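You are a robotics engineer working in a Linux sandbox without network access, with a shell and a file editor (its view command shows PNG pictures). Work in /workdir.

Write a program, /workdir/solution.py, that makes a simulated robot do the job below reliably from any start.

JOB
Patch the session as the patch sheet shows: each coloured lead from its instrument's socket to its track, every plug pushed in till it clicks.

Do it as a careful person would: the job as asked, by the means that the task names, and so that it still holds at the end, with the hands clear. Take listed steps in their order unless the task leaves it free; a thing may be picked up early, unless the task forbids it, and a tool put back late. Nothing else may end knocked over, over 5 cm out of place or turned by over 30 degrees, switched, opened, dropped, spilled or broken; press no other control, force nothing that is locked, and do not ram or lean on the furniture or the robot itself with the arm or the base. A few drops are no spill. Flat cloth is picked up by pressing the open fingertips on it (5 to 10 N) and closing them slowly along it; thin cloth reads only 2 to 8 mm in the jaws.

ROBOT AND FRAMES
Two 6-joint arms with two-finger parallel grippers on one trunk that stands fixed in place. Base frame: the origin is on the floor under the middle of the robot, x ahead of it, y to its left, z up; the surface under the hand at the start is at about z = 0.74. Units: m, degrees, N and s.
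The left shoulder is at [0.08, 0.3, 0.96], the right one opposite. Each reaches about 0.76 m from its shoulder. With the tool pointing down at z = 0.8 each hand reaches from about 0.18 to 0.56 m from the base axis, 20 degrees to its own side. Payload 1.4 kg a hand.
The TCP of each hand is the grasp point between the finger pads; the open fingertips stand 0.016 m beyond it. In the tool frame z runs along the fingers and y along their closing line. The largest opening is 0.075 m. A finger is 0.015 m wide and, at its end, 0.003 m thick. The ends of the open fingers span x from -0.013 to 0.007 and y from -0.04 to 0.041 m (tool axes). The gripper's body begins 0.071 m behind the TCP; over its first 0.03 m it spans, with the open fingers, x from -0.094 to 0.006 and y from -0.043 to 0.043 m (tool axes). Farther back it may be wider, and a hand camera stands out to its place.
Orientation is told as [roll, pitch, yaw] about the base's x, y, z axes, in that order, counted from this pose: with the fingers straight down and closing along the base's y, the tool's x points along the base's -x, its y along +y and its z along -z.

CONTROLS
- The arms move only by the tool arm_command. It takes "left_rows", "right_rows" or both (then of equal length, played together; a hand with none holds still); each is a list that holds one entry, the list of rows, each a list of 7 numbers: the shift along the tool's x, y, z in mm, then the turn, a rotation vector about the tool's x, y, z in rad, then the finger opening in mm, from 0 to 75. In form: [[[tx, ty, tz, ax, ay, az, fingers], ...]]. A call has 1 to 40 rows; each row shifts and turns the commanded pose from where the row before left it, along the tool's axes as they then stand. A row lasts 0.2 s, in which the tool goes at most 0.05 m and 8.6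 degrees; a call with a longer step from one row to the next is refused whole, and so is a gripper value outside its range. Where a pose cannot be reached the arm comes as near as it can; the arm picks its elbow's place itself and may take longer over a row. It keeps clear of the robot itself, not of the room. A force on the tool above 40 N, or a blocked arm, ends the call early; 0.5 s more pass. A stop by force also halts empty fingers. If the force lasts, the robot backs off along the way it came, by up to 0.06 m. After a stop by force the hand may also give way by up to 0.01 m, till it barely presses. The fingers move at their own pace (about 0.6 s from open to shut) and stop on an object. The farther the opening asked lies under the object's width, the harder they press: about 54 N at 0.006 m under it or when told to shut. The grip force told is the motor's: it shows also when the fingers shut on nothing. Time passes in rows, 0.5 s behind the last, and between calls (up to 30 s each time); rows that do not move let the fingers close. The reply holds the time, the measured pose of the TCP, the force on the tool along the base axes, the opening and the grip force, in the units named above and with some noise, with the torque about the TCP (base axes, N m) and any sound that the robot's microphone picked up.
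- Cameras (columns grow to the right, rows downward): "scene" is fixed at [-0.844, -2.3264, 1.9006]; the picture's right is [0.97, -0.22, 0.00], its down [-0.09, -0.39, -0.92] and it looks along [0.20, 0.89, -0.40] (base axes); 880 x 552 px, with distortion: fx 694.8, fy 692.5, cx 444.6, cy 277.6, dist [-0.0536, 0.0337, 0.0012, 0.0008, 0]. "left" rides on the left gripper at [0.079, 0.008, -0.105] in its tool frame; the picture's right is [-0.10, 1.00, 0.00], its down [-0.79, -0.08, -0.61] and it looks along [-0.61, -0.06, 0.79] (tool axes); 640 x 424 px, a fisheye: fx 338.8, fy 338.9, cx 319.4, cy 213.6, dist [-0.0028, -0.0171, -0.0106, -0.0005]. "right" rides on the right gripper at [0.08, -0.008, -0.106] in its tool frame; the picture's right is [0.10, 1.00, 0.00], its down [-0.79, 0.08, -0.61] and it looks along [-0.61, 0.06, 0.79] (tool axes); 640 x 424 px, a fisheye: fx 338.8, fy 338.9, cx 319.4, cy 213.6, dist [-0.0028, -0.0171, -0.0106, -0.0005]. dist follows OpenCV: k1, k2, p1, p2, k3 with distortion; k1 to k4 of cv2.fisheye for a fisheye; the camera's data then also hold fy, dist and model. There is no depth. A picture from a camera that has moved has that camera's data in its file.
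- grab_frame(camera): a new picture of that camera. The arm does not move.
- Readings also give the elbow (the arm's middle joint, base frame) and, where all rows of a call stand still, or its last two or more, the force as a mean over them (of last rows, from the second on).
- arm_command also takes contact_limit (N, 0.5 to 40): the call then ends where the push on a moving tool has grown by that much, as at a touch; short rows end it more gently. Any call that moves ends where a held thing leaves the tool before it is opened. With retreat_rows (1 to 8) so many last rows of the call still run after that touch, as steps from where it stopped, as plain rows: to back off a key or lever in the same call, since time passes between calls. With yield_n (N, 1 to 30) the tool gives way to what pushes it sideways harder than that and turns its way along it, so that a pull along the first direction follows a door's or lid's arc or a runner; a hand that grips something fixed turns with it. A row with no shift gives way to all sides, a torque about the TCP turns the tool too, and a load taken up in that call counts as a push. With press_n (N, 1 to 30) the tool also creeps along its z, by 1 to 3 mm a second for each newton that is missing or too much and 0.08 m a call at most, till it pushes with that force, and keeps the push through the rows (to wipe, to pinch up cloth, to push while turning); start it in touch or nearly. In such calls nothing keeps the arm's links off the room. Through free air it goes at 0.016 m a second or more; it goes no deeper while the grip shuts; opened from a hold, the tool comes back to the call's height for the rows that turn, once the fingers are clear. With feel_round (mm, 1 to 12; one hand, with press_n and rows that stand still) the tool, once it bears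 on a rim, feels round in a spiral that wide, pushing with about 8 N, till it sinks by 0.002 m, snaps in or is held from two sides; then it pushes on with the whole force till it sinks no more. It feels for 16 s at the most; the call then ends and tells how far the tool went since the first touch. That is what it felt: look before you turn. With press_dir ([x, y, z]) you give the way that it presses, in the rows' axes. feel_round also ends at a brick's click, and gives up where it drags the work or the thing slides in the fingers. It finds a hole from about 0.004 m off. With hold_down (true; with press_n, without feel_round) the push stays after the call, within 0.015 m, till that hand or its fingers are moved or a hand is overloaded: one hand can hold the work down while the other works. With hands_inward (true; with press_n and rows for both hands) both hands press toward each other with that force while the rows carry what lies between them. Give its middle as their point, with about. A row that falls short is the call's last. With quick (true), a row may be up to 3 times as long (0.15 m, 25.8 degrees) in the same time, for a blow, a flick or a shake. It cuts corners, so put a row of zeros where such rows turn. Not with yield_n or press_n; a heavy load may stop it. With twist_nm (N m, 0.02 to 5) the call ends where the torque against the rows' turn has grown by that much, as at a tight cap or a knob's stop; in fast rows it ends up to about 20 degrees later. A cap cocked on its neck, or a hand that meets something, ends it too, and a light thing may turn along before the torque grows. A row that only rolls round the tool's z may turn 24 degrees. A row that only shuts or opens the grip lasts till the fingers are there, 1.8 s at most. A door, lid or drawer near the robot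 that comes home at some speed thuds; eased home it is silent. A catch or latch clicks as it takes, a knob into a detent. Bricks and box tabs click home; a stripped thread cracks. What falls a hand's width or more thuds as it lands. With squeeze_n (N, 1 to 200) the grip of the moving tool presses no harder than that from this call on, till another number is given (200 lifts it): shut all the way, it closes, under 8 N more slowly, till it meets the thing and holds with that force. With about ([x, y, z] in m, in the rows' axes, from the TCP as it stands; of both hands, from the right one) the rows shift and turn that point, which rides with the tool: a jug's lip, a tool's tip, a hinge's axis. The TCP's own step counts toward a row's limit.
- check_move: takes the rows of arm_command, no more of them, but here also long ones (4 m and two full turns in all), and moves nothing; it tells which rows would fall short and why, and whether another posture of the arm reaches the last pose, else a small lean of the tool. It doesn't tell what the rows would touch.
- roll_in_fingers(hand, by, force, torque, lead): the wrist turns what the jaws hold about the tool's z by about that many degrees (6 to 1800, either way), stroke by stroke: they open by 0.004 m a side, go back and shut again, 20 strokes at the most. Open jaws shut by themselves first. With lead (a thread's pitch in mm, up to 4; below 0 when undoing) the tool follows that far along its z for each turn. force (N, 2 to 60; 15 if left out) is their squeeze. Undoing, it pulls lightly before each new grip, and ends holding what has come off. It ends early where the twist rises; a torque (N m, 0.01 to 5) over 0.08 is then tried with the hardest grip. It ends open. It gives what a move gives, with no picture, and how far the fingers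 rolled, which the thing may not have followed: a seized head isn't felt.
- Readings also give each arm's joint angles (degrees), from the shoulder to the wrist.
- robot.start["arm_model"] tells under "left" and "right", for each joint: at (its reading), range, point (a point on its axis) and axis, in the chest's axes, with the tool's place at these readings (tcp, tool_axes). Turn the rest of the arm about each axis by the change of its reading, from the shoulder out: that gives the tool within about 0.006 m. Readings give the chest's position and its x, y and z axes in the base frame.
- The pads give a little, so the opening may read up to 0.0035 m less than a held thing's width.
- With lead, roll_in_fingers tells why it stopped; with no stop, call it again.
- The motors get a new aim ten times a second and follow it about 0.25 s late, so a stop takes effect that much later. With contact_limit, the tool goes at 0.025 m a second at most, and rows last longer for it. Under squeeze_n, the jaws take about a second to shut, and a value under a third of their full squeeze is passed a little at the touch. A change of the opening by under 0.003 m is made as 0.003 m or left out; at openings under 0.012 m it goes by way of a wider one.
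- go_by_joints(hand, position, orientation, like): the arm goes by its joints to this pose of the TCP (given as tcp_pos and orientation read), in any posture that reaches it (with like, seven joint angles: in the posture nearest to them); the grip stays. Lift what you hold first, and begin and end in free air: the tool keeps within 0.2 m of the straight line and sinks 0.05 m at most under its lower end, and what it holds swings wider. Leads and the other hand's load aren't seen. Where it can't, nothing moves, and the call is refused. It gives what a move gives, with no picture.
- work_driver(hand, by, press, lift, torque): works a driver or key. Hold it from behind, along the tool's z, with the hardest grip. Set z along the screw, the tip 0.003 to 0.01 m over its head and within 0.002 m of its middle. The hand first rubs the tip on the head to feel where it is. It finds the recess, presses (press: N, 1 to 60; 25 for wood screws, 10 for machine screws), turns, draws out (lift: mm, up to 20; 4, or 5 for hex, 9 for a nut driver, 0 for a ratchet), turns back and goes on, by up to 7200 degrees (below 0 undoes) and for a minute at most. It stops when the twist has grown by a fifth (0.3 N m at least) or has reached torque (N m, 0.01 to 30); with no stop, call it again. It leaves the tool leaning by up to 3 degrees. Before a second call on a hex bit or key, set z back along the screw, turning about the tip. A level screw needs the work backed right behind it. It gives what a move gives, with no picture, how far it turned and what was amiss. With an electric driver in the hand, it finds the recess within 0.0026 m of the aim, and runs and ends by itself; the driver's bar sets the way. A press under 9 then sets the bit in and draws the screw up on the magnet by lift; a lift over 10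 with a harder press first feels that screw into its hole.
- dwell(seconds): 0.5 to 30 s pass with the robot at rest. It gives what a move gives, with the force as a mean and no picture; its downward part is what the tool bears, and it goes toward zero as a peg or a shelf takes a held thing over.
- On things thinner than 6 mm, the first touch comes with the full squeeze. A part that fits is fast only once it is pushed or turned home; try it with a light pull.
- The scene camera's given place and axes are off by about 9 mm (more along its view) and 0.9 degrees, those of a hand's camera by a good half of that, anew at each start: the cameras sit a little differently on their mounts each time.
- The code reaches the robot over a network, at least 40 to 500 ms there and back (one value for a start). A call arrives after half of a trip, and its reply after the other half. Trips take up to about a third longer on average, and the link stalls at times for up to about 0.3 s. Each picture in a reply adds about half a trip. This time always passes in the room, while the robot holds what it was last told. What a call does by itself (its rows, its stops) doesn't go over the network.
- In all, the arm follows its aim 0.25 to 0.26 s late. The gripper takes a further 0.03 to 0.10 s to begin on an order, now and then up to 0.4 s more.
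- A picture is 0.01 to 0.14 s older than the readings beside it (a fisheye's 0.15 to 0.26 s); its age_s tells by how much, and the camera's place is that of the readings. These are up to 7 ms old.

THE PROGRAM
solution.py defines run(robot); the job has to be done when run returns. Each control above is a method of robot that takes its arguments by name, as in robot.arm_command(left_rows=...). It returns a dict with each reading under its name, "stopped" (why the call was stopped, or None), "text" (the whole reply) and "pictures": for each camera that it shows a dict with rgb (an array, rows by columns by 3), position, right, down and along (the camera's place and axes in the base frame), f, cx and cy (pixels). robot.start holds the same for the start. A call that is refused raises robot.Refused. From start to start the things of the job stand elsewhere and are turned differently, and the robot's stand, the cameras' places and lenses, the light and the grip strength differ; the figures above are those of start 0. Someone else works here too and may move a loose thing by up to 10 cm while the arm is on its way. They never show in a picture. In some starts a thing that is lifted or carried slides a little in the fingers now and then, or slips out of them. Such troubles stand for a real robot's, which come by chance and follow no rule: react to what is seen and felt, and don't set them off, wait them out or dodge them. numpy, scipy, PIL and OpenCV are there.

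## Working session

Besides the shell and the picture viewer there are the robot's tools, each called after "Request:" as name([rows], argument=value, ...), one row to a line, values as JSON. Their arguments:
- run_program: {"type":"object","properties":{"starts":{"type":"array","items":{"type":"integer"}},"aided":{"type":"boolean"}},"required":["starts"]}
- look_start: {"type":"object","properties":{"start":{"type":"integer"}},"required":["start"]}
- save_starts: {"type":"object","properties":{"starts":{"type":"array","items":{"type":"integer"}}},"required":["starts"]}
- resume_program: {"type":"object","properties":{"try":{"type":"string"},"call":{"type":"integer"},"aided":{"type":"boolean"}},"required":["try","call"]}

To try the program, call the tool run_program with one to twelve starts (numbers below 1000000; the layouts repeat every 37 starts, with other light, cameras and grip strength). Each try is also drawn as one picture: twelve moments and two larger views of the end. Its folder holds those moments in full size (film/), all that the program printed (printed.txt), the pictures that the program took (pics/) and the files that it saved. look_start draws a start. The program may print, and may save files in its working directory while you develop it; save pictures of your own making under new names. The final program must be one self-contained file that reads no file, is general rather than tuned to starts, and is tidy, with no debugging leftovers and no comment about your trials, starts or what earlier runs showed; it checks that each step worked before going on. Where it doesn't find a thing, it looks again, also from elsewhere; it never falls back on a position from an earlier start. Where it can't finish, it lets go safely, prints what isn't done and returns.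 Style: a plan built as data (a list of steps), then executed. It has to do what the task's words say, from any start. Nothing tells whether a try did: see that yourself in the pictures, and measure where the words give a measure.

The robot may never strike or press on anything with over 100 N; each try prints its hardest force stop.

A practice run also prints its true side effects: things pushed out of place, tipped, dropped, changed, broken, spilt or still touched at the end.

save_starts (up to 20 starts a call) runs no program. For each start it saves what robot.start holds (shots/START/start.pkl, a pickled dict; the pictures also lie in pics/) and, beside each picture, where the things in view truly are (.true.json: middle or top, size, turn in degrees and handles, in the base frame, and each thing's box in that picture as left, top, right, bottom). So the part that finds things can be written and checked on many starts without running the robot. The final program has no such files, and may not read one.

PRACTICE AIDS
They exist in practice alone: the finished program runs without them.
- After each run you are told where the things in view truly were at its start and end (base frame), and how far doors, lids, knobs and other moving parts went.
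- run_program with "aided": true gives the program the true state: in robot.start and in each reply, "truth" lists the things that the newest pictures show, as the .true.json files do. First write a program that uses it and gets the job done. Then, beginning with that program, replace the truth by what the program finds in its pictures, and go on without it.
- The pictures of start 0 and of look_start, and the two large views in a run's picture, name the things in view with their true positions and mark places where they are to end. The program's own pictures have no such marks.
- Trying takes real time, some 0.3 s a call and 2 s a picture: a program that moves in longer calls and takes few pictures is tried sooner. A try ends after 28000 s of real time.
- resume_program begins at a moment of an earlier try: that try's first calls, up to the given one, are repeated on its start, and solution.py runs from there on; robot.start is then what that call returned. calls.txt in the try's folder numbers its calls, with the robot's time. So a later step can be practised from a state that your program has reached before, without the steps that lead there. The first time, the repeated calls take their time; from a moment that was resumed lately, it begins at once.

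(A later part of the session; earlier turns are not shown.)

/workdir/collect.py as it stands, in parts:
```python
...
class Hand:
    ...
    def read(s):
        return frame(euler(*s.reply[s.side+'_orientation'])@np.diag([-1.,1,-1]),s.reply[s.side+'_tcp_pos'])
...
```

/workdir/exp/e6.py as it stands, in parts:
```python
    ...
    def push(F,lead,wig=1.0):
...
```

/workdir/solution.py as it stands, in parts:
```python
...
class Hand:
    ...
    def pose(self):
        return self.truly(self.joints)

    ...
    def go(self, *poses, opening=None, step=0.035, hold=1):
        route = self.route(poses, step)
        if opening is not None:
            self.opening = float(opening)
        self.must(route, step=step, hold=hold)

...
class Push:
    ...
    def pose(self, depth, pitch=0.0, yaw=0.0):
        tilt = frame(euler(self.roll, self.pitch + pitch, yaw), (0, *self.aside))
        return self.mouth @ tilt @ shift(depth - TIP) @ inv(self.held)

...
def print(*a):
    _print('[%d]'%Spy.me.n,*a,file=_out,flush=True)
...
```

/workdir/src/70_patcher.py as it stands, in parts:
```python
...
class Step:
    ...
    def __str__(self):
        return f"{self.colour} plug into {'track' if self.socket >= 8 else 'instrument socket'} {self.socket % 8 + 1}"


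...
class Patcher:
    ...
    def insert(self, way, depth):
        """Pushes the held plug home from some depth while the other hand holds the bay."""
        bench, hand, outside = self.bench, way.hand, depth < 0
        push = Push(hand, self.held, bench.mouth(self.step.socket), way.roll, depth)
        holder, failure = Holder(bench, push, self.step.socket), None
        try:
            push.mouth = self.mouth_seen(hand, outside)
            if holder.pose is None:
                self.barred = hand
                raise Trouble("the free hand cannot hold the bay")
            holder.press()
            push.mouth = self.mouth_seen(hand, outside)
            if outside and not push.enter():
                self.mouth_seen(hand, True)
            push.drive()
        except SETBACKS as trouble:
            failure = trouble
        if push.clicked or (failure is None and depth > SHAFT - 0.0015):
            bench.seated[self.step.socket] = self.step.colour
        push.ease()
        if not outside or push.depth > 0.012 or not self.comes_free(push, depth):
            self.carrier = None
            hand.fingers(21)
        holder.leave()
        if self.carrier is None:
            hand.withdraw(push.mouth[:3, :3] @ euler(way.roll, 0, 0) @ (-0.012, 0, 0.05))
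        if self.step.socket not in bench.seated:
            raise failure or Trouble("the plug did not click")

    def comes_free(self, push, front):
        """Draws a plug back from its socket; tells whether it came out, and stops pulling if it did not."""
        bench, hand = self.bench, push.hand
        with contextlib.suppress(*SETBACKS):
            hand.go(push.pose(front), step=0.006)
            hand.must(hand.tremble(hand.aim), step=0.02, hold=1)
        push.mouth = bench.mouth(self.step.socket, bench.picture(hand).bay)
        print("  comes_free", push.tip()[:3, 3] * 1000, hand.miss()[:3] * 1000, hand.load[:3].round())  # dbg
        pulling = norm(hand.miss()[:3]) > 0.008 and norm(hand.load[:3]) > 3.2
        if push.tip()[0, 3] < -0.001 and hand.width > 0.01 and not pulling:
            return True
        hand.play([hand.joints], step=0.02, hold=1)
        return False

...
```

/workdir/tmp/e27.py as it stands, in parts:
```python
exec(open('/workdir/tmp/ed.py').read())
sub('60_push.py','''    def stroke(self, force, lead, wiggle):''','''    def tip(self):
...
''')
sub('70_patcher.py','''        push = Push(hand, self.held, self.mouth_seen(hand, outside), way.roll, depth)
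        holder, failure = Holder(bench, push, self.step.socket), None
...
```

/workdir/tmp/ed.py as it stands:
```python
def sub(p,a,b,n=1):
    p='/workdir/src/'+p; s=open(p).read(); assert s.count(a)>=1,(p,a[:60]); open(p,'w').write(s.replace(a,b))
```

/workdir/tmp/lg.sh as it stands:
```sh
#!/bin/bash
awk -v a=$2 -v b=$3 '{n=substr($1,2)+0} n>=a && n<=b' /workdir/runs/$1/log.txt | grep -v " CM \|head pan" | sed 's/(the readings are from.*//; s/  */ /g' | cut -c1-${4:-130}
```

Request:
run_program(starts=[35767,1,5,0], aided=false)

```text
start 35767: the program ran to its end; ended at 1802 s after 713 calls; force stops 3, the hardest at 40 N; side effects: none; picture: runs/033_start35767/film.png
truly, at the start (base frame, m): red jack lead middle [0.385, 0.122, 0.751]; red jack plug middle [0.487, 0.141, 0.755], turned -92.0 degrees; red jack plug middle [0.486, 0.097, 0.755], turned -92.0 degrees; orange jack lead middle [0.398, -0.496, 0.751]; orange jack plug middle [0.5, -0.473, 0.755], turned -90.0 degrees; orange jack plug middle [0.5, -0.517, 0.755], turned -90.0 degrees; yellow jack lead middle [0.338, -0.041, 0.751]; yellow jack plug middle [0.44, -0.018, 0.755], turned -90.0 degrees; yellow jack plug middle [0.44, -0.062, 0.755], turned -90.0 degrees; green jack lead middle [0.338, -0.28, 0.751]; green jack plug middle [0.44, -0.258, 0.755], turned -90.0 degrees; green jack plug middle [0.44, -0.302, 0.755], turned -90.0 degrees; blue jack lead middle [0.388, 0.215, 0.751]; blue jack plug middle [0.491, 0.233, 0.755], turned -92.0 degrees; blue jack plug middle [0.489, 0.189, 0.755], turned -92.0 degrees; purple jack lead middle [0.398, -0.591, 0.751]
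truly, at the end (base frame, m): red jack lead middle [0.385, 0.122, 0.751]; red jack plug middle [0.487, 0.141, 0.755], turned -92.0 degrees; red jack plug middle [0.486, 0.097, 0.755], turned -92.0 degrees; orange jack lead middle [0.403, -0.496, 0.751]; orange jack plug middle [0.505, -0.474, 0.755], turned -90.0 degrees; orange jack plug middle [0.504, -0.518, 0.755], turned -90.0 degrees; yellow jack lead middle [0.344, -0.041, 0.751]; yellow jack plug middle [0.447, -0.019, 0.755], turned -90.0 degrees; yellow jack plug middle [0.445, -0.063, 0.755], turned -90.0 degrees; green jack lead middle [0.371, -0.249, 0.784]; green jack plug middle [0.47, -0.22, 0.824], turned -93.0 degrees; green jack plug middle [0.465, -0.294, 0.782], turned -93.0 degrees; blue jack lead middle [0.38, -0.237, 0.818]; blue jack plug middle [0.467, -0.269, 0.824], turned -96.0 degrees; blue jack plug middle [0.471, -0.195, 0.782], turned -93.0 degrees; purple jack lead middle [0.403, -0.591, 0.751]

start 1: the program ran to its end; ended at 1114 s after 420 calls; force stops 2, the hardest at 41 N; side effects: none; picture: runs/033_start1/film.png
truly, at the start (base frame, m): red jack lead middle [0.36, 0.034, 0.751]; red jack plug middle [0.464, 0.034, 0.755], turned -102.0 degrees; red jack plug middle [0.455, -0.009, 0.755], turned -102.0 degrees; orange jack lead middle [0.398, -0.595, 0.751]; orange jack plug middle [0.5, -0.573, 0.755], turned -90.0 degrees; orange jack plug middle [0.5, -0.617, 0.755], turned -90.0 degrees; yellow jack lead middle [0.338, -0.14, 0.751]; yellow jack plug middle [0.44, -0.118, 0.755], turned -90.0 degrees; yellow jack plug middle [0.44, -0.162, 0.755], turned -90.0 degrees; green jack lead middle [0.338, -0.38, 0.751]; green jack plug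 middle [0.44, -0.358, 0.755], turned -90.0 degrees; green jack plug middle [0.44, -0.402, 0.755], turned -90.0 degrees; blue jack lead middle [0.38, 0.124, 0.751]; blue jack plug middle [0.484, 0.124, 0.755], turned -102.0 degrees; blue jack plug middle [0.475, 0.081, 0.755], turned -102.0 degrees; purple jack lead middle [0.398, -0.69, 0.751]
truly, at the end (base frame, m): red jack lead middle [0.36, 0.034, 0.751]; red jack plug middle [0.464, 0.034, 0.755], turned -102.0 degrees; red jack plug middle [0.455, -0.009, 0.755], turned -102.0 degrees; orange jack lead middle [0.399, -0.595, 0.751]; orange jack plug middle [0.501, -0.573, 0.755], turned -90.0 degrees; orange jack plug middle [0.501, -0.617, 0.755], turned -90.0 degrees; yellow jack lead middle [0.337, -0.13, 0.751]; yellow jack plug middle [0.438, -0.115, 0.755], turned -93.0 degrees; yellow jack plug middle [0.438, -0.131, 0.755], turned -79.0 degrees; green jack lead middle [0.347, -0.345, 0.794]; green jack plug middle [0.45, -0.314, 0.824], turned -95.0 degrees; green jack plug middle [0.443, -0.389, 0.782], turned -95.0 degrees; blue jack lead middle [0.356, -0.321, 0.796]; blue jack plug middle [0.446, -0.364, 0.824], turned -96.0 degrees; blue jack plug middle [0.452, -0.289, 0.782], turned -95.0 degrees; purple jack lead middle [0.399, -0.69, 0.751]

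start 5: the program ran to its end; ended at 1048 s after 438 calls; force stops 0; side effects: none; picture: runs/033_start5/film.png
truly, at the start (base frame, m): red jack lead middle [0.329, 0.218, 0.751]; red jack plug middle [0.432, 0.233, 0.755], turned -94.0 degrees; red jack plug middle [0.429, 0.189, 0.755], turned -93.0 degrees; orange jack lead middle [0.348, -0.396, 0.751]; orange jack plug middle [0.45, -0.373, 0.755], turned -90.0 degrees; orange jack plug middle [0.45, -0.417, 0.755], turned -90.0 degrees; yellow jack lead middle [0.288, 0.059, 0.751]; yellow jack plug middle [0.39, 0.082, 0.755], turned -90.0 degrees; yellow jack plug middle [0.39, 0.038, 0.755], turned -90.0 degrees; green jack lead middle [0.288, -0.18, 0.751]; green jack plug middle [0.39, -0.158, 0.755], turned -90.0 degrees; green jack plug middle [0.39, -0.202, 0.755], turned -90.0 degrees; blue jack lead middle [0.334, 0.31, 0.751]; blue jack plug middle [0.438, 0.325, 0.755], turned -94.0 degrees; blue jack plug middle [0.435, 0.281, 0.755], turned -93.0 degrees; purple jack lead middle [0.348, -0.491, 0.751]
truly, at the end (base frame, m): red jack lead middle [0.329, 0.218, 0.751]; red jack plug middle [0.432, 0.233, 0.755], turned -94.0 degrees; red jack plug middle [0.429, 0.189, 0.755], turned -93.0 degrees; orange jack lead middle [0.349, -0.396, 0.751]; orange jack plug middle [0.451, -0.373, 0.755], turned -90.0 degrees; orange jack plug middle [0.45, -0.417, 0.755], turned -90.0 degrees; yellow jack lead middle [0.289, 0.059, 0.751]; yellow jack plug middle [0.391, 0.082, 0.755], turned -90.0 degrees; yellow jack plug middle [0.391, 0.038, 0.755], turned -90.0 degrees; green jack lead middle [0.309, -0.151, 0.793]; green jack plug middle [0.41, -0.114, 0.824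], turned -93.0 degrees; green jack plug middle [0.406, -0.189, 0.782], turned -94.0 degrees; blue jack lead middle [0.317, -0.126, 0.795]; blue jack plug middle [0.408, -0.164, 0.824], turned -94.0 degrees; blue jack plug middle [0.413, -0.09, 0.782], turned -93.0 degrees; purple jack lead middle [0.348, -0.491, 0.751]

start 0: the program ran to its end; ended at 1140 s after 458 calls; force stops 1, the hardest at 40 N; side effects: none; picture: runs/033_start0/film.png
truly, at the start (base frame, m): red jack lead middle [0.387, 0.155, 0.751]; red jack plug middle [0.49, 0.173, 0.755], turned -92.0 degrees; red jack plug middle [0.488, 0.129, 0.755], turned -92.0 degrees; orange jack lead middle [0.398, -0.446, 0.751]; orange jack plug middle [0.5, -0.423, 0.755], turned -90.0 degrees; orange jack plug middle [0.5, -0.467, 0.755], turned -90.0 degrees; yellow jack lead middle [0.338, 0.009, 0.751]; yellow jack plug middle [0.44, 0.032, 0.755], turned -90.0 degrees; yellow jack plug middle [0.44, -0.012, 0.755], turned -90.0 degrees; green jack lead middle [0.338, -0.23, 0.751]; green jack plug middle [0.44, -0.208, 0.755], turned -90.0 degrees; green jack plug middle [0.44, -0.252, 0.755], turned -90.0 degrees; blue jack lead middle [0.39, 0.247, 0.751]; blue jack plug middle [0.493, 0.265, 0.755], turned -92.0 degrees; blue jack plug middle [0.492, 0.221, 0.755], turned -92.0 degrees; purple jack lead middle [0.398, -0.541, 0.751]
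truly, at the end (base frame, m): red jack lead middle [0.387, 0.155, 0.751]; red jack plug middle [0.49, 0.173, 0.755], turned -92.0 degrees; red jack plug middle [0.488, 0.129, 0.755], turned -92.0 degrees; orange jack lead middle [0.397, -0.446, 0.751]; orange jack plug middle [0.5, -0.423, 0.755], turned -91.0 degrees; orange jack plug middle [0.498, -0.467, 0.755], turned -89.0 degrees; yellow jack lead middle [0.339, 0.009, 0.751]; yellow jack plug middle [0.44, 0.032, 0.755], turned -90.0 degrees; yellow jack plug middle [0.441, -0.012, 0.755], turned -90.0 degrees; green jack lead middle [0.38, -0.202, 0.799]; green jack plug middle [0.483, -0.168, 0.824], turned -93.0 degrees; green jack plug middle [0.479, -0.243, 0.782], turned -93.0 degrees; blue jack lead middle [0.387, -0.176, 0.801]; blue jack plug middle [0.481, -0.218, 0.824], turned -93.0 degrees; blue jack plug middle [0.485, -0.143, 0.782], turned -93.0 degrees; purple jack lead middle [0.398, -0.541, 0.751]
```

```bash
cd /workdir; for r in runs/033_*; do echo == $r; grep -E "INJECT|comes_free|plug into [a-z ]+[0-9]:|END|inspect|!!|held_back" $r/log.txt | sed 's/plug into //; s/instrument socket /U/; s/track /L/; s/INJECT //; s/(the readings are from.*//' | grep -v "aborted for" | cut -c1-130; done
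```

```text
== runs/033_start0
[95] part b green L6 depth 22.7 clicked False bay (0, 1, 0)
[97]     !! stopped in row 7 (right hand): the force on the tool passed its limit at 40 N 
[98]   comes_free [20.8 -0.2  3.3] [ 0. -0. -0.] [-3.  1. -0.]
[99] free False
[107] bay after (-11, 4, -3)
[172] full b green U5 depth 28.7 clicked True bay (-12, 5, -3)
[174]     !! heard: pop
[176]   comes_free [-18.6  -2.3   0.4] [-1.3  0.6 -0.2] [-1. -0.  0.]
[176] free True
[195] bay after (-11, 3, -3)
[266] part d blue L4 depth 24.6 clicked True bay (-11, 6, -3)
[268] unchecked [13.2 -6.   4.2] [ 8.8 -4.4 -6. ]
[273]     !! heard: pop
[288] bay after (-11, 4, -3)
[386] full d blue U6 depth 28.4 clicked True bay (-10, 4, -3)
[388]     !! heard: pop
[388] unchecked [4.2 1.7 0.4] [ 1.3 -0.7 -0.3]
[409] bay after (-10, 4, -3)
[457] inspect []
[458] END calls 458 pics 83 bay (-10, 6, -3) seated 4
== runs/033_start1
[90] full d green L6 depth 28.1 clicked True bay (0, 0, 0)
[92]     !! heard: pop
[92] unchecked [ 1.8 -2.6  0.4] [ 1.6 -1.1 -0.7]
[109] bay after (1, 0, 0)
[180] part b green U5 depth 21.3 clicked False bay (1, 0, 0)
[184]   comes_free [-18.1   3.3   0.1] [-0.9  1.1  0. ] [-0.  0.  0.]
[184] free True
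[203] bay after (1, 0, 0)
[286] part d blue L4 depth 22.0 clicked False bay (3, -1, 0)
[288] unchecked [19.6  4.   5.7] [ 22.7  -1.8 -24. ]
[297]     held_back [ -1.3 -25.2  -2.4] [  7. -11. -12.]
[298]     !! stopped in row 8 (right hand): the force on the tool passed its limit at 41 N 
[304] bay after (-36, 6, -3)
[371] full b blue U6 depth 26.2 clicked True bay (-35, 5, -3)
[373]     !! stopped in row 6 (right hand): the force on the tool passed its limit at 40 N 
[374]   comes_free [23.1  0.4  3.3] [ 0. -0.  0.] [-3.  1.  0.]
[375] free False
[383] bay after (-44, 7, -5)
[419] inspect []
[420] END calls 420 pics 79 bay (-43, 9, -5) seated 4
== runs/033_start35767
[90] full b green L6 depth 27.2 clicked True bay (0, 1, 0)
[92]     !! stopped in row 9 (right hand): the force on the tool passed its limit at 40 N 
[93]   comes_free [14.9 -0.3 15. ] [ 0. -0. -0.] [-7. -0.  8.]
[94] free False
[102] bay after (-6, 1, -2)
[168] part d green U5 depth 21.4 clicked False bay (-6, 3, -2)
[170] unchecked [19.   4.3  6.6] [ 19.3   0.5 -19. ]
[176]     !! stopped in row 4 (right hand): the held thing left the tool; the commanded pose is now the measured one
[179] bay after (-32, 2, -3)
[239] full d blue L4 depth 30.1 clicked True bay (-33, 4, -3)
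[241] unchecked [17.7 -6.6  1.5] [12.3 -6.1 -9.3]
[247]     held_back [17.5 -1.8  0.3] [ 14.  -4. -11.]
[257] bay after (-32, 3, -3)
[281]     !! stopped in row 16 (right hand): the arm was blocked; the commanded pose is now the measured one
[286] blue L4: the push stopped: stopped in row 16 (right hand): the arm was blocked; the commanded pose is now the measured one
[289] bay after (-31, 3, -3)
[317]     !! stopped in row 2 (right hand): the force on the tool passed its limit at 40 N 
[322] blue L4: the push stopped: stopped in row 2 (right hand): the force on the tool passed its limit at 40 N 
[325] bay after (-29, 2, -3)
[390]   comes_free [-17.3  -0.5  -0.1] [ 0.2 -0.1 -0.3] [-1. -0. -0.]
[390] free True
[390] blue U6: the plug has slid in the fingers
[415] bay after (-25, 2, -3)
[591]     !! stopped in row 3 (right hand): the force on the tool passed its limit at 40 N 
[614] part b blue U6 depth 37.5 clicked False bay (-26, 3, -3)
[618]   comes_free [-17.3  -0.9   0.6] [-0.   0.   0.5] [-0.  0.  0.]
[618] free True
[645] bay after (-24, 1, -4)
[712] inspect []
[713] END calls 713 pics 106 bay (-24, 3, -3) seated 4
== runs/033_start5
[90] part b green L6 depth 20.9 clicked False bay (0, 0, 0)
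[94]   comes_free [18.2 -0.3  9.1] [17.4  8.   8.5] [ 18.   5. -20.]
[95] free False
[103] bay after (-12, 4, -4)
[163] full b green U5 depth 27.8 clicked True bay (-12, 5, -3)
[165]     !! heard: pop
[167]   comes_free [-17.6  -2.6   0. ] [-0.1 -1.2  0. ] [0. 0. 0.]
[167] free True
[185] bay after (-11, 3, -4)
[257] part d blue L4 depth 20.3 clicked False bay (-12, 5, -3)
[259] unchecked [17.3 -7.   5. ] [ 18.4  -8.5 -18.3]
[268]     held_back [  7.6 -26.6   3.5] [ 13.  -8. -16.]
[275] bay after (-32, 7, -4)
[333] full d blue U6 depth 29.6 clicked True bay (-32, 7, -4)
[335]     !! heard: pop
[335] unchecked [ 2.5  1.9 -0.2] [-1.1 -1.   0.3]
[356] bay after (-32, 7, -4)
[437] inspect []
[438] END calls 438 pics 78 bay (-33, 9, -4) seated 4
```

```bash
cd /workdir; python3 - <<'EOF'
exec(open('/workdir/tmp/ed.py').read())
sub('70_patcher.py','not self.comes_free(push, depth):','not self.comes_free(push):')
sub('70_patcher.py','''    def comes_free(self, push, front):
        """Draws a plug back from its socket; tells whether it came out, and stops pulling if it did not."""''','''    def comes_free(self, push):
        """Draws a plug just clear of its socket; tells whether it came out, and stops pulling if it did not."""''')
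sub('70_patcher.py','''            hand.go(push.pose(front), step=0.006)
''','''            hand.go(push.pose(min(push.depth, max(self.FRONTS))), step=0.006)
''')
EOF
python3 final.py; rm -rf src_v27; cp -r src src_v27; cp solution.py solution_v27.py; python3 -c "import solution"; diff solution_v26.py solution.py; grep -n "INJECT\|dbg\|open(" solution.py; python3 -c "
for l,k in zip((33,35,36,12,22,26,10,16,34,29,25,13),range(2001,9000,111)): print(l+37*k,end=', ')"
```

```text
undefined set()
long [] lines 2024
1454a1455,1458
>     def tip(self):
>         """The pose of the plug's tip against the socket's mouth."""
>         return inv(self.mouth) @ self.hand.strained() @ self.held @ shift(TIP)
> 
1460c1464
<         tip = inv(self.mouth) @ hand.strained() @ self.held @ shift(TIP)
---
>         tip = self.tip()
1804c1808
<             raise Trouble("the plug is caught in another lead")
---
>             raise Trouble("something holds the plug back")
1806c1810
<     def carry(self, goal, lane=None):
---
>     def carry(self, goal, lane=None, wary=False):
1812c1816
<         wary = z < 0.02 and room_at(y, seated) < 0.04
---
>         wary = wary or (z < 0.02 and room_at(y, seated) < 0.04)
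1843,1844c1847,1848
<     def lay(self, place, lane=None):
<         self.carry(shift(z=0.012) @ self.landing(place), lane)
---
>     def lay(self, place, lane=None, wary=False):
>         self.carry(shift(z=0.012) @ self.landing(place), lane, wary)
1863c1867
<                 return self.lay(place)
---
>                 return self.lay(place, wary=True)
1901c1905
<         push = Push(hand, self.held, self.mouth_seen(hand, outside), way.roll, depth)
---
>         push = Push(hand, self.held, bench.mouth(self.step.socket), way.roll, depth)
1903a1908
>             push.mouth = self.mouth_seen(hand, outside)
1917c1922
<         if push.depth > 0.012 or hand.width < 0.01:
---
>         if not outside or push.depth > 0.012 or not self.comes_free(push):
1920,1922d1924
<         with contextlib.suppress(*SETBACKS):
<             if self.carrier is not None:
<                 hand.go(push.pose(way.front), step=0.006)
1927a1930,1942
> 
>     def comes_free(self, push):
>         """Draws a plug just clear of its socket; tells whether it came out, and stops pulling if it did not."""
>         bench, hand = self.bench, push.hand
>         with contextlib.suppress(*SETBACKS):
>             hand.go(push.pose(min(push.depth, max(self.FRONTS))), step=0.006)
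>             hand.must(hand.tremble(hand.aim), step=0.02, hold=1)
>         push.mouth = bench.mouth(self.step.socket, bench.picture(hand).bay)
>         pulling = norm(hand.miss()[:3]) > 0.008 and norm(hand.load[:3]) > 3.2
>         if push.tip()[0, 3] < -0.001 and hand.width > 0.01 and not pulling:
>             return True
>         hand.play([hand.joints], step=0.02, hold=1)
>         return False
74070, 78179, 82287, 86370, 90487, 94598, 98689, 102802, 106927, 111029, 115132, 119227, 
```

Request:
run_program(starts=[74070,78179,82287,86370,90487,94598,98689,102802,106927,111029,115132,119227], aided=false)

```text
start 74070: the program ran to its end; ended at 1763 s after 659 calls; force stops 0; side effects: none; picture: runs/034_start74070/film.png
truly, at the start (base frame, m): red jack lead middle [0.372, 0.111, 0.751]; red jack plug middle [0.473, 0.135, 0.755], turned -89.0 degrees; red jack plug middle [0.475, 0.091, 0.755], turned -88.0 degrees; orange jack lead middle [0.398, -0.495, 0.751]; orange jack plug middle [0.5, -0.473, 0.755], turned -90.0 degrees; orange jack plug middle [0.5, -0.517, 0.755], turned -90.0 degrees; yellow jack lead middle [0.338, -0.04, 0.751]; yellow jack plug middle [0.44, -0.018, 0.755], turned -90.0 degrees; yellow jack plug middle [0.44, -0.062, 0.755], turned -90.0 degrees; green jack lead middle [0.338, -0.28, 0.751]; green jack plug middle [0.44, -0.258, 0.755], turned -90.0 degrees; green jack plug middle [0.44, -0.302, 0.755], turned -90.0 degrees; blue jack lead middle [0.37, 0.203, 0.751]; blue jack plug middle [0.471, 0.227, 0.755], turned -89.0 degrees; blue jack plug middle [0.472, 0.183, 0.755], turned -88.0 degrees; purple jack lead middle [0.398, -0.59, 0.751]
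truly, at the end (base frame, m): red jack lead middle [0.406, -0.058, 0.791]; red jack plug middle [0.505, -0.024, 0.824], turned -90.0 degrees; red jack plug middle [0.505, -0.099, 0.782], turned -90.0 degrees; orange jack lead middle [0.407, -0.061, 0.794]; orange jack plug middle [0.504, -0.074, 0.824], turned -91.0 degrees; orange jack plug middle [0.505, -0.049, 0.782], turned -90.0 degrees; yellow jack lead middle [0.405, -0.16, 0.795]; yellow jack plug middle [0.504, -0.174, 0.824], turned -91.0 degrees; yellow jack plug middle [0.503, -0.149, 0.782], turned -90.0 degrees; green jack lead middle [0.404, -0.262, 0.794]; green jack plug middle [0.504, -0.224, 0.824], turned -90.0 degrees; green jack plug middle [0.502, -0.299, 0.782], turned -90.0 degrees; blue jack lead middle [0.411, -0.24, 0.792]; blue jack plug middle [0.504, -0.274, 0.824], turned -91.0 degrees; blue jack plug middle [0.504, -0.199, 0.782], turned -90.0 degrees; purple jack lead middle [0.408, -0.358, 0.795]
Done: every plug is home.

start 78179: the program ran to its end; ended at 2174 s after 798 calls; force stops 0; side effects: none; picture: runs/034_start78179/film.png
truly, at the start (base frame, m): red jack lead middle [0.382, 0.115, 0.751]; red jack plug middle [0.483, 0.138, 0.755], turned -89.0 degrees; red jack plug middle [0.484, 0.094, 0.755], turned -89.0 degrees; orange jack lead middle [0.398, -0.496, 0.751]; orange jack plug middle [0.5, -0.473, 0.755], turned -90.0 degrees; orange jack plug middle [0.5, -0.517, 0.755], turned -90.0 degrees; yellow jack lead middle [0.338, -0.041, 0.751]; yellow jack plug middle [0.44, -0.018, 0.755], turned -90.0 degrees; yellow jack plug middle [0.44, -0.062, 0.755], turned -90.0 degrees; green jack lead middle [0.338, -0.28, 0.751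]; green jack plug middle [0.44, -0.258, 0.755], turned -90.0 degrees; green jack plug middle [0.44, -0.302, 0.755], turned -90.0 degrees; blue jack lead middle [0.38, 0.207, 0.751]; blue jack plug middle [0.482, 0.23, 0.755], turned -89.0 degrees; blue jack plug middle [0.483, 0.186, 0.755], turned -89.0 degrees; purple jack lead middle [0.398, -0.591, 0.751]
truly, at the end (base frame, m): red jack lead middle [0.404, -0.058, 0.79]; red jack plug middle [0.503, -0.024, 0.824], turned -90.0 degrees; red jack plug middle [0.503, -0.099, 0.782], turned -90.0 degrees; orange jack lead middle [0.404, -0.059, 0.796]; orange jack plug middle [0.503, -0.073, 0.824], turned -90.0 degrees; orange jack plug middle [0.502, -0.049, 0.782], turned -90.0 degrees; yellow jack lead middle [0.405, -0.162, 0.794]; yellow jack plug middle [0.503, -0.173, 0.824], turned -90.0 degrees; yellow jack plug middle [0.503, -0.149, 0.782], turned -90.0 degrees; green jack lead middle [0.402, -0.262, 0.794]; green jack plug middle [0.503, -0.224, 0.824], turned -90.0 degrees; green jack plug middle [0.501, -0.299, 0.782], turned -90.0 degrees; blue jack lead middle [0.409, -0.24, 0.794]; blue jack plug middle [0.503, -0.273, 0.824], turned -91.0 degrees; blue jack plug middle [0.502, -0.199, 0.782], turned -90.0 degrees; purple jack lead middle [0.408, -0.35, 0.798]
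blue plug into track 4: the plug did not click
orange plug into instrument socket 2: the fingers did not close on the plug's barrel
orange plug into instrument socket 2: the plug has slid in the fingers
Done: every plug is home.

start 82287: the program ran to its end; ended at 1771 s after 684 calls; force stops 0; side effects: none; picture: runs/034_start82287/film.png
truly, at the start (base frame, m): red jack lead middle [0.353, 0.125, 0.751]; red jack plug middle [0.456, 0.139, 0.755], turned -95.0 degrees; red jack plug middle [0.453, 0.095, 0.755], turned -95.0 degrees; orange jack lead middle [0.398, -0.495, 0.751]; orange jack plug middle [0.5, -0.473, 0.755], turned -90.0 degrees; orange jack plug middle [0.5, -0.517, 0.755], turned -90.0 degrees; yellow jack lead middle [0.338, -0.04, 0.751]; yellow jack plug middle [0.44, -0.018, 0.755], turned -90.0 degrees; yellow jack plug middle [0.44, -0.062, 0.755], turned -90.0 degrees; green jack lead middle [0.338, -0.28, 0.751]; green jack plug middle [0.44, -0.258, 0.755], turned -90.0 degrees; green jack plug middle [0.44, -0.302, 0.755], turned -90.0 degrees; blue jack lead middle [0.361, 0.217, 0.751]; blue jack plug middle [0.464, 0.23, 0.755], turned -95.0 degrees; blue jack plug middle [0.46, 0.186, 0.755], turned -95.0 degrees; purple jack lead middle [0.398, -0.59, 0.751]
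truly, at the end (base frame, m): red jack lead middle [0.402, -0.057, 0.79]; red jack plug middle [0.502, -0.023, 0.824], turned -90.0 degrees; red jack plug middle [0.501, -0.098, 0.782], turned -90.0 degrees; orange jack lead middle [0.405, -0.06, 0.794]; orange jack plug middle [0.502, -0.073, 0.824], turned -91.0 degrees; orange jack plug middle [0.503, -0.048, 0.782], turned -90.0 degrees; yellow jack lead middle [0.403, -0.16, 0.794]; yellow jack plug middle [0.501, -0.173, 0.824], turned -90.0 degrees; yellow jack plug middle [0.502, -0.148, 0.782], turned -90.0 degrees; green jack lead middle [0.402, -0.262, 0.792]; green jack plug middle [0.501, -0.223, 0.824], turned -90.0 degrees; green jack plug middle [0.501, -0.298, 0.782], turned -90.0 degrees; blue jack lead middle [0.409, -0.24, 0.793]; blue jack plug middle [0.501, -0.273, 0.824], turned -91.0 degrees; blue jack plug middle [0.502, -0.198, 0.782], turned -90.0 degrees; purple jack lead middle [0.408, -0.355, 0.796]
orange plug into instrument socket 2: the plug has slid in the fingers
Done: every plug is home.

start 86370: the program ran to its end; ended at 1767 s after 719 calls; force stops 0; side effects: none; picture: runs/034_start86370/film.png
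truly, at the start (base frame, m): red jack lead middle [0.278, 0.01, 0.751]; red jack plug middle [0.38, 0.032, 0.755], turned -90.0 degrees; red jack plug middle [0.38, -0.012, 0.755], turned -89.0 degrees; orange jack lead middle [0.298, -0.595, 0.751]; orange jack plug middle [0.4, -0.573, 0.755], turned -90.0 degrees; orange jack plug middle [0.4, -0.617, 0.755], turned -90.0 degrees; yellow jack lead middle [0.238, -0.14, 0.751]; yellow jack plug middle [0.34, -0.118, 0.755], turned -90.0 degrees; yellow jack plug middle [0.34, -0.162, 0.755], turned -90.0 degrees; green jack lead middle [0.238, -0.38, 0.751]; green jack plug middle [0.34, -0.358, 0.755], turned -90.0 degrees; green jack plug middle [0.34, -0.402, 0.755], turned -90.0 degrees; blue jack lead middle [0.277, 0.102, 0.751]; blue jack plug middle [0.379, 0.124, 0.755], turned -90.0 degrees; blue jack plug middle [0.379, 0.08, 0.755], turned -89.0 degrees; purple jack lead middle [0.298, -0.69, 0.751]
truly, at the end (base frame, m): red jack lead middle [0.302, -0.157, 0.79]; red jack plug middle [0.401, -0.123, 0.824], turned -90.0 degrees; red jack plug middle [0.401, -0.198, 0.782], turned -90.0 degrees; orange jack lead middle [0.302, -0.159, 0.796]; orange jack plug middle [0.401, -0.173, 0.824], turned -91.0 degrees; orange jack plug middle [0.4, -0.148, 0.782], turned -90.0 degrees; yellow jack lead middle [0.302, -0.261, 0.795]; yellow jack plug middle [0.401, -0.273, 0.824], turned -91.0 degrees; yellow jack plug middle [0.399, -0.248, 0.782], turned -90.0 degrees; green jack lead middle [0.3, -0.36, 0.794]; green jack plug middle [0.401, -0.323, 0.824], turned -90.0 degrees; green jack plug middle [0.4, -0.398, 0.782], turned -90.0 degrees; blue jack lead middle [0.306, -0.338, 0.792]; blue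 jack plug middle [0.4, -0.373, 0.824], turned -91.0 degrees; blue jack plug middle [0.401, -0.298, 0.782], turned -90.0 degrees; purple jack lead middle [0.306, -0.45, 0.798]
red plug into instrument socket 1: the free hand cannot hold the bay
Done: every plug is home.

start 90487: the program ran to its end; ended at 2060 s after 746 calls; force stops 0; side effects: none; picture: runs/034_start90487/film.png
truly, at the start (base frame, m): red jack lead middle [0.284, 0.059, 0.751]; red jack plug middle [0.387, 0.076, 0.755], turned -92.0 degrees; red jack plug middle [0.385, 0.033, 0.755], turned -92.0 degrees; orange jack lead middle [0.298, -0.545, 0.751]; orange jack plug middle [0.4, -0.523, 0.755], turned -90.0 degrees; orange jack plug middle [0.4, -0.567, 0.755], turned -90.0 degrees; yellow jack lead middle [0.238, -0.09, 0.751]; yellow jack plug middle [0.34, -0.068, 0.755], turned -90.0 degrees; yellow jack plug middle [0.34, -0.112, 0.755], turned -90.0 degrees; green jack lead middle [0.238, -0.33, 0.751]; green jack plug middle [0.34, -0.308, 0.755], turned -90.0 degrees; green jack plug middle [0.34, -0.352, 0.755], turned -90.0 degrees; blue jack lead middle [0.287, 0.151, 0.751]; blue jack plug middle [0.39, 0.168, 0.755], turned -92.0 degrees; blue jack plug middle [0.389, 0.124, 0.755], turned -92.0 degrees; purple jack lead middle [0.298, -0.64, 0.751]
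truly, at the end (base frame, m): red jack lead middle [0.304, -0.107, 0.79]; red jack plug middle [0.404, -0.073, 0.824], turned -90.0 degrees; red jack plug middle [0.404, -0.148, 0.782], turned -90.0 degrees; orange jack lead middle [0.305, -0.11, 0.794]; orange jack plug middle [0.403, -0.123, 0.824], turned -91.0 degrees; orange jack plug middle [0.404, -0.098, 0.782], turned -90.0 degrees; yellow jack lead middle [0.305, -0.21, 0.794]; yellow jack plug middle [0.403, -0.223, 0.824], turned -91.0 degrees; yellow jack plug middle [0.403, -0.198, 0.782], turned -90.0 degrees; green jack lead middle [0.304, -0.312, 0.793]; green jack plug middle [0.404, -0.273, 0.824], turned -90.0 degrees; green jack plug middle [0.404, -0.348, 0.782], turned -90.0 degrees; blue jack lead middle [0.31, -0.29, 0.793]; blue jack plug middle [0.404, -0.323, 0.824], turned -91.0 degrees; blue jack plug middle [0.402, -0.248, 0.782], turned -90.0 degrees; purple jack lead middle [0.309, -0.408, 0.795]
Done: every plug is home.

start 94598: the program ran to its end; ended at 2057 s after 807 calls; force stops 0; side effects: none; picture: runs/034_start94598/film.png
truly, at the start (base frame, m): red jack lead middle [0.246, 0.066, 0.751]; red jack plug middle [0.349, 0.086, 0.755], turned -91.0 degrees; red jack plug middle [0.348, 0.042, 0.755], turned -91.0 degrees; orange jack lead middle [0.298, -0.546, 0.751]; orange jack plug middle [0.4, -0.523, 0.755], turned -90.0 degrees; orange jack plug middle [0.4, -0.567, 0.755], turned -90.0 degrees; yellow jack lead middle [0.238, -0.091, 0.751]; yellow jack plug middle [0.34, -0.068, 0.755], turned -90.0 degrees; yellow jack plug middle [0.34, -0.112, 0.755], turned -90.0 degrees; green jack lead middle [0.238, -0.33, 0.751];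 green jack plug middle [0.34, -0.308, 0.755], turned -90.0 degrees; green jack plug middle [0.34, -0.352, 0.755], turned -90.0 degrees; blue jack lead middle [0.248, 0.158, 0.751]; blue jack plug middle [0.35, 0.178, 0.755], turned -91.0 degrees; blue jack plug middle [0.349, 0.134, 0.755], turned -91.0 degrees; purple jack lead middle [0.298, -0.641, 0.751]
truly, at the end (base frame, m): red jack lead middle [0.304, -0.107, 0.79]; red jack plug middle [0.403, -0.073, 0.824], turned -90.0 degrees; red jack plug middle [0.403, -0.148, 0.782], turned -91.0 degrees; orange jack lead middle [0.305, -0.111, 0.793]; orange jack plug middle [0.403, -0.123, 0.824], turned -91.0 degrees; orange jack plug middle [0.403, -0.098, 0.782], turned -90.0 degrees; yellow jack lead middle [0.304, -0.211, 0.794]; yellow jack plug middle [0.402, -0.223, 0.824], turned -91.0 degrees; yellow jack plug middle [0.403, -0.198, 0.782], turned -90.0 degrees; green jack lead middle [0.302, -0.31, 0.792]; green jack plug middle [0.402, -0.273, 0.824], turned -90.0 degrees; green jack plug middle [0.4, -0.348, 0.782], turned -90.0 degrees; blue jack lead middle [0.308, -0.288, 0.794]; blue jack plug middle [0.401, -0.323, 0.824], turned -91.0 degrees; blue jack plug middle [0.401, -0.248, 0.782], turned -90.0 degrees; purple jack lead middle [0.308, -0.405, 0.795]
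green plug into instrument socket 5: the fingers did not close on the plug's barrel
Done: every plug is home.

start 98689: the program ran to its end; ended at 1846 s after 732 calls; force stops 0; side effects: none; picture: runs/034_start98689/film.png
truly, at the start (base frame, m): red jack lead middle [0.267, 0.204, 0.751]; red jack plug middle [0.367, 0.23, 0.755], turned -87.0 degrees; red jack plug middle [0.369, 0.187, 0.755], turned -87.0 degrees; orange jack lead middle [0.298, -0.396, 0.751]; orange jack plug middle [0.4, -0.373, 0.755], turned -90.0 degrees; orange jack plug middle [0.4, -0.417, 0.755], turned -90.0 degrees; yellow jack lead middle [0.238, 0.059, 0.751]; yellow jack plug middle [0.34, 0.082, 0.755], turned -90.0 degrees; yellow jack plug middle [0.34, 0.038, 0.755], turned -90.0 degrees; green jack lead middle [0.238, -0.18, 0.751]; green jack plug middle [0.34, -0.158, 0.755], turned -90.0 degrees; green jack plug middle [0.34, -0.202, 0.755], turned -90.0 degrees; blue jack lead middle [0.262, 0.296, 0.751]; blue jack plug middle [0.363, 0.322, 0.755], turned -87.0 degrees; blue jack plug middle [0.365, 0.278, 0.755], turned -87.0 degrees; purple jack lead middle [0.298, -0.491, 0.751]
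truly, at the end (base frame, m): red jack lead middle [0.302, 0.043, 0.789]; red jack plug middle [0.4, 0.077, 0.824], turned -90.0 degrees; red jack plug middle [0.401, 0.002, 0.782], turned -90.0 degrees; orange jack lead middle [0.302, 0.04, 0.794]; orange jack plug middle [0.4, 0.027, 0.824], turned -90.0 degrees; orange jack plug middle [0.401, 0.052, 0.782], turned -90.0 degrees; yellow jack lead middle [0.302, -0.061, 0.794]; yellow jack plug middle [0.4, -0.073, 0.824], turned -90.0 degrees; yellow jack plug middle [0.401, -0.048, 0.782], turned -90.0 degrees; green jack lead middle [0.3, -0.162, 0.793]; green jack plug middle [0.4, -0.123, 0.824], turned -90.0 degrees; green jack plug middle [0.4, -0.198, 0.782], turned -90.0 degrees; blue jack lead middle [0.307, -0.139, 0.795]; blue jack plug middle [0.4, -0.173, 0.824], turned -91.0 degrees; blue jack plug middle [0.401, -0.098, 0.782], turned -90.0 degrees; purple jack lead middle [0.305, -0.257, 0.796]
Done: every plug is home.

start 102802: the program ran to its end; ended at 1716 s after 645 calls; force stops 0; side effects: none; picture: runs/034_start102802/film.png
truly, at the start (base frame, m): red jack lead middle [0.321, 0.168, 0.751]; red jack plug middle [0.424, 0.179, 0.755], turned -96.0 degrees; red jack plug middle [0.42, 0.135, 0.755], turned -96.0 degrees; orange jack lead middle [0.348, -0.446, 0.751]; orange jack plug middle [0.45, -0.423, 0.755], turned -90.0 degrees; orange jack plug middle [0.45, -0.467, 0.755], turned -90.0 degrees; yellow jack lead middle [0.288, 0.009, 0.751]; yellow jack plug middle [0.39, 0.032, 0.755], turned -90.0 degrees; yellow jack plug middle [0.39, -0.012, 0.755], turned -90.0 degrees; green jack lead middle [0.288, -0.23, 0.751]; green jack plug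 middle [0.39, -0.208, 0.755], turned -90.0 degrees; green jack plug middle [0.39, -0.252, 0.755], turned -90.0 degrees; blue jack lead middle [0.33, 0.259, 0.751]; blue jack plug middle [0.434, 0.27, 0.755], turned -96.0 degrees; blue jack plug middle [0.429, 0.226, 0.755], turned -96.0 degrees; purple jack lead middle [0.348, -0.541, 0.751]
truly, at the end (base frame, m): red jack lead middle [0.354, -0.007, 0.791]; red jack plug middle [0.454, 0.027, 0.824], turned -90.0 degrees; red jack plug middle [0.453, -0.048, 0.782], turned -90.0 degrees; orange jack lead middle [0.355, -0.01, 0.795]; orange jack plug middle [0.454, -0.023, 0.824], turned -91.0 degrees; orange jack plug middle [0.454, 0.002, 0.782], turned -90.0 degrees; yellow jack lead middle [0.355, -0.111, 0.794]; yellow jack plug middle [0.454, -0.123, 0.824], turned -91.0 degrees; yellow jack plug middle [0.454, -0.098, 0.782], turned -90.0 degrees; green jack lead middle [0.353, -0.212, 0.793]; green jack plug middle [0.453, -0.173, 0.824], turned -90.0 degrees; green jack plug middle [0.453, -0.248, 0.782], turned -90.0 degrees; blue jack lead middle [0.36, -0.189, 0.792]; blue jack plug middle [0.453, -0.223, 0.824], turned -91.0 degrees; blue jack plug middle [0.453, -0.149, 0.782], turned -90.0 degrees; purple jack lead middle [0.359, -0.306, 0.795]
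Done: every plug is home.

start 106927: the program ran to its end; ended at 1990 s after 793 calls; force stops 0; side effects: none; picture: runs/034_start106927/film.png
truly, at the start (base frame, m): red jack lead middle [0.39, 0.018, 0.751]; red jack plug middle [0.494, 0.031, 0.755], turned -95.0 degrees; red jack plug middle [0.49, -0.013, 0.755], turned -95.0 degrees; orange jack lead middle [0.398, -0.595, 0.751]; orange jack plug middle [0.5, -0.573, 0.755], turned -90.0 degrees; orange jack plug middle [0.5, -0.617, 0.755], turned -90.0 degrees; yellow jack lead middle [0.338, -0.14, 0.751]; yellow jack plug middle [0.44, -0.118, 0.755], turned -90.0 degrees; yellow jack plug middle [0.44, -0.162, 0.755], turned -90.0 degrees; green jack lead middle [0.338, -0.38, 0.751]; green jack plug middle [0.44, -0.358, 0.755], turned -90.0 degrees; green jack plug middle [0.44, -0.402, 0.755], turned -90.0 degrees; blue jack lead middle [0.399, 0.11, 0.751]; blue jack plug middle [0.502, 0.123, 0.755], turned -95.0 degrees; blue jack plug middle [0.498, 0.079, 0.755], turned -95.0 degrees; purple jack lead middle [0.398, -0.69, 0.751]
truly, at the end (base frame, m): red jack lead middle [0.402, -0.159, 0.79]; red jack plug middle [0.501, -0.123, 0.824], turned -90.0 degrees; red jack plug middle [0.5, -0.198, 0.782], turned -90.0 degrees; orange jack lead middle [0.403, -0.16, 0.794]; orange jack plug middle [0.5, -0.173, 0.824], turned -91.0 degrees; orange jack plug middle [0.501, -0.148, 0.782], turned -90.0 degrees; yellow jack lead middle [0.403, -0.262, 0.794]; yellow jack plug middle [0.501, -0.273, 0.824], turned -90.0 degrees; yellow jack plug middle [0.501, -0.248, 0.782], turned -90.0 degrees; green jack lead middle [0.402, -0.363, 0.793]; green jack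 plug middle [0.501, -0.323, 0.824], turned -90.0 degrees; green jack plug middle [0.501, -0.398, 0.782], turned -90.0 degrees; blue jack lead middle [0.408, -0.341, 0.793]; blue jack plug middle [0.501, -0.373, 0.824], turned -91.0 degrees; blue jack plug middle [0.5, -0.299, 0.782], turned -89.0 degrees; purple jack lead middle [0.408, -0.457, 0.794]
red plug into instrument socket 1: the plug has slid in the fingers
red plug into instrument socket 1: the free hand cannot hold the bay
Done: every plug is home.

start 111029: the program ran to its end; ended at 1824 s after 654 calls; force stops 0; side effects: none; picture: runs/034_start111029/film.png
truly, at the start (base frame, m): red jack lead middle [0.334, 0.212, 0.751]; red jack plug middle [0.435, 0.237, 0.755], turned -88.0 degrees; red jack plug middle [0.437, 0.193, 0.755], turned -88.0 degrees; orange jack lead middle [0.348, -0.396, 0.751]; orange jack plug middle [0.45, -0.373, 0.755], turned -90.0 degrees; orange jack plug middle [0.45, -0.417, 0.755], turned -90.0 degrees; yellow jack lead middle [0.288, 0.059, 0.751]; yellow jack plug middle [0.39, 0.082, 0.755], turned -90.0 degrees; yellow jack plug middle [0.39, 0.038, 0.755], turned -90.0 degrees; green jack lead middle [0.288, -0.18, 0.751]; green jack plug middle [0.39, -0.158, 0.755], turned -90.0 degrees; green jack plug middle [0.39, -0.202, 0.755], turned -90.0 degrees; blue jack lead middle [0.33, 0.304, 0.751]; blue jack plug middle [0.431, 0.329, 0.755], turned -88.0 degrees; blue jack plug middle [0.433, 0.285, 0.755], turned -88.0 degrees; purple jack lead middle [0.348, -0.491, 0.751]
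truly, at the end (base frame, m): red jack lead middle [0.354, 0.043, 0.791]; red jack plug middle [0.453, 0.077, 0.824], turned -90.0 degrees; red jack plug middle [0.453, 0.002, 0.782], turned -90.0 degrees; orange jack lead middle [0.354, 0.04, 0.795]; orange jack plug middle [0.453, 0.027, 0.824], turned -91.0 degrees; orange jack plug middle [0.452, 0.052, 0.782], turned -90.0 degrees; yellow jack lead middle [0.353, -0.061, 0.794]; yellow jack plug middle [0.451, -0.073, 0.824], turned -91.0 degrees; yellow jack plug middle [0.452, -0.048, 0.782], turned -90.0 degrees; green jack lead middle [0.353, -0.161, 0.793]; green jack plug middle [0.453, -0.123, 0.824], turned -90.0 degrees; green jack plug middle [0.452, -0.198, 0.782], turned -90.0 degrees; blue jack lead middle [0.359, -0.139, 0.793]; blue jack plug middle [0.451, -0.173, 0.824], turned -91.0 degrees; blue jack plug middle [0.453, -0.098, 0.782], turned -90.0 degrees; purple jack lead middle [0.359, -0.256, 0.794]
Done: every plug is home.

start 115132: the program ran to its end; ended at 2228 s after 867 calls; force stops 0; side effects: none; picture: runs/034_start115132/film.png
truly, at the start (base frame, m): red jack lead middle [0.385, 0.122, 0.751]; red jack plug middle [0.487, 0.141, 0.755], turned -92.0 degrees; red jack plug middle [0.486, 0.097, 0.755], turned -92.0 degrees; orange jack lead middle [0.398, -0.496, 0.751]; orange jack plug middle [0.5, -0.473, 0.755], turned -90.0 degrees; orange jack plug middle [0.5, -0.517, 0.755], turned -90.0 degrees; yellow jack lead middle [0.338, -0.041, 0.751]; yellow jack plug middle [0.44, -0.018, 0.755], turned -90.0 degrees; yellow jack plug middle [0.44, -0.062, 0.755], turned -90.0 degrees; green jack lead middle [0.338, -0.28, 0.751];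 green jack plug middle [0.44, -0.258, 0.755], turned -90.0 degrees; green jack plug middle [0.44, -0.302, 0.755], turned -90.0 degrees; blue jack lead middle [0.388, 0.215, 0.751]; blue jack plug middle [0.491, 0.233, 0.755], turned -92.0 degrees; blue jack plug middle [0.489, 0.189, 0.755], turned -92.0 degrees; purple jack lead middle [0.398, -0.591, 0.751]
truly, at the end (base frame, m): red jack lead middle [0.407, -0.059, 0.789]; red jack plug middle [0.506, -0.024, 0.824], turned -89.0 degrees; red jack plug middle [0.506, -0.099, 0.782], turned -90.0 degrees; orange jack lead middle [0.407, -0.076, 0.794]; orange jack plug middle [0.506, -0.049, 0.782], turned -89.0 degrees; orange jack plug middle [0.506, -0.074, 0.824], turned -90.0 degrees; yellow jack lead middle [0.408, -0.163, 0.794]; yellow jack plug middle [0.507, -0.174, 0.824], turned -90.0 degrees; yellow jack plug middle [0.506, -0.15, 0.782], turned -89.0 degrees; green jack lead middle [0.407, -0.264, 0.793]; green jack plug middle [0.507, -0.225, 0.824], turned -89.0 degrees; green jack plug middle [0.508, -0.299, 0.782], turned -90.0 degrees; blue jack lead middle [0.414, -0.24, 0.795]; blue jack plug middle [0.508, -0.274, 0.824], turned -90.0 degrees; blue jack plug middle [0.507, -0.2, 0.782], turned -89.0 degrees; purple jack lead middle [0.412, -0.355, 0.797]
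orange plug into track 1: the plug has slid in the fingers
purple plug into track 8: the plug has slid in the fingers
Done: every plug is home.

start 119227: the program ran to its end; ended at 1598 s after 621 calls; force stops 0; side effects: none; picture: runs/034_start119227/film.png
truly, at the start (base frame, m): red jack lead middle [0.355, 0.121, 0.751]; red jack plug middle [0.459, 0.127, 0.755], turned -99.0 degrees; red jack plug middle [0.453, 0.084, 0.755], turned -99.0 degrees; orange jack lead middle [0.398, -0.495, 0.751]; orange jack plug middle [0.5, -0.473, 0.755], turned -90.0 degrees; orange jack plug middle [0.5, -0.517, 0.755], turned -90.0 degrees; yellow jack lead middle [0.338, -0.04, 0.751]; yellow jack plug middle [0.44, -0.018, 0.755], turned -90.0 degrees; yellow jack plug middle [0.44, -0.062, 0.755], turned -90.0 degrees; green jack lead middle [0.338, -0.28, 0.751]; green jack plug middle [0.44, -0.258, 0.755], turned -90.0 degrees; green jack plug middle [0.44, -0.302, 0.755], turned -90.0 degrees; blue jack lead middle [0.369, 0.212, 0.751]; blue jack plug middle [0.473, 0.218, 0.755], turned -99.0 degrees; blue jack plug middle [0.467, 0.175, 0.755], turned -99.0 degrees; purple jack lead middle [0.398, -0.59, 0.751]
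truly, at the end (base frame, m): red jack lead middle [0.402, -0.057, 0.79]; red jack plug middle [0.501, -0.023, 0.824], turned -90.0 degrees; red jack plug middle [0.501, -0.098, 0.782], turned -90.0 degrees; orange jack lead middle [0.402, -0.06, 0.795]; orange jack plug middle [0.501, -0.073, 0.824], turned -91.0 degrees; orange jack plug middle [0.5, -0.048, 0.782], turned -90.0 degrees; yellow jack lead middle [0.403, -0.161, 0.793]; yellow jack plug middle [0.5, -0.173, 0.824], turned -91.0 degrees; yellow jack plug middle [0.501, -0.148, 0.782], turned -90.0 degrees; green jack lead middle [0.402, -0.263, 0.789]; green jack plug middle [0.5, -0.223, 0.824], turned -90.0 degrees; green jack plug middle [0.501, -0.298, 0.782], turned -90.0 degrees; blue jack lead middle [0.407, -0.235, 0.799]; blue jack plug middle [0.5, -0.273, 0.824], turned -91.0 degrees; blue jack plug middle [0.5, -0.198, 0.782], turned -90.0 degrees; purple jack lead middle [0.407, -0.355, 0.794]
Done: every plug is home.
```

```bash
cd /workdir; cmp solution.py solution_v27.py; cmp solution.py runs/034_start74070/solution.py; python3 - <<'EOF'
import cv2,glob,numpy as np
ims=[]
for s in (74070,78179,82287,86370,90487,94598,98689,102802,106927,111029,115132,119227):
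    f=sorted(glob.glob(f'/workdir/runs/034_start{s}/pics/*.png'),key=lambda p:int(p.split('/')[-1].split('_')[0]))[-1]
    im=cv2.imread(f)[::-1,::-1][130:424,110:530]
    im=cv2.resize(im,None,fx=1.55,fy=1.55,interpolation=cv2.INTER_CUBIC)
    cv2.putText(im,str(s),(5,22),0,0.7,(0,255,255),2); ims.append(im)
cv2.imwrite('/workdir/tmp/o.png',np.vstack([np.hstack(ims[k:k+3]) for k in range(0,12,3)]))
EOF
```

```text
(no output)
```

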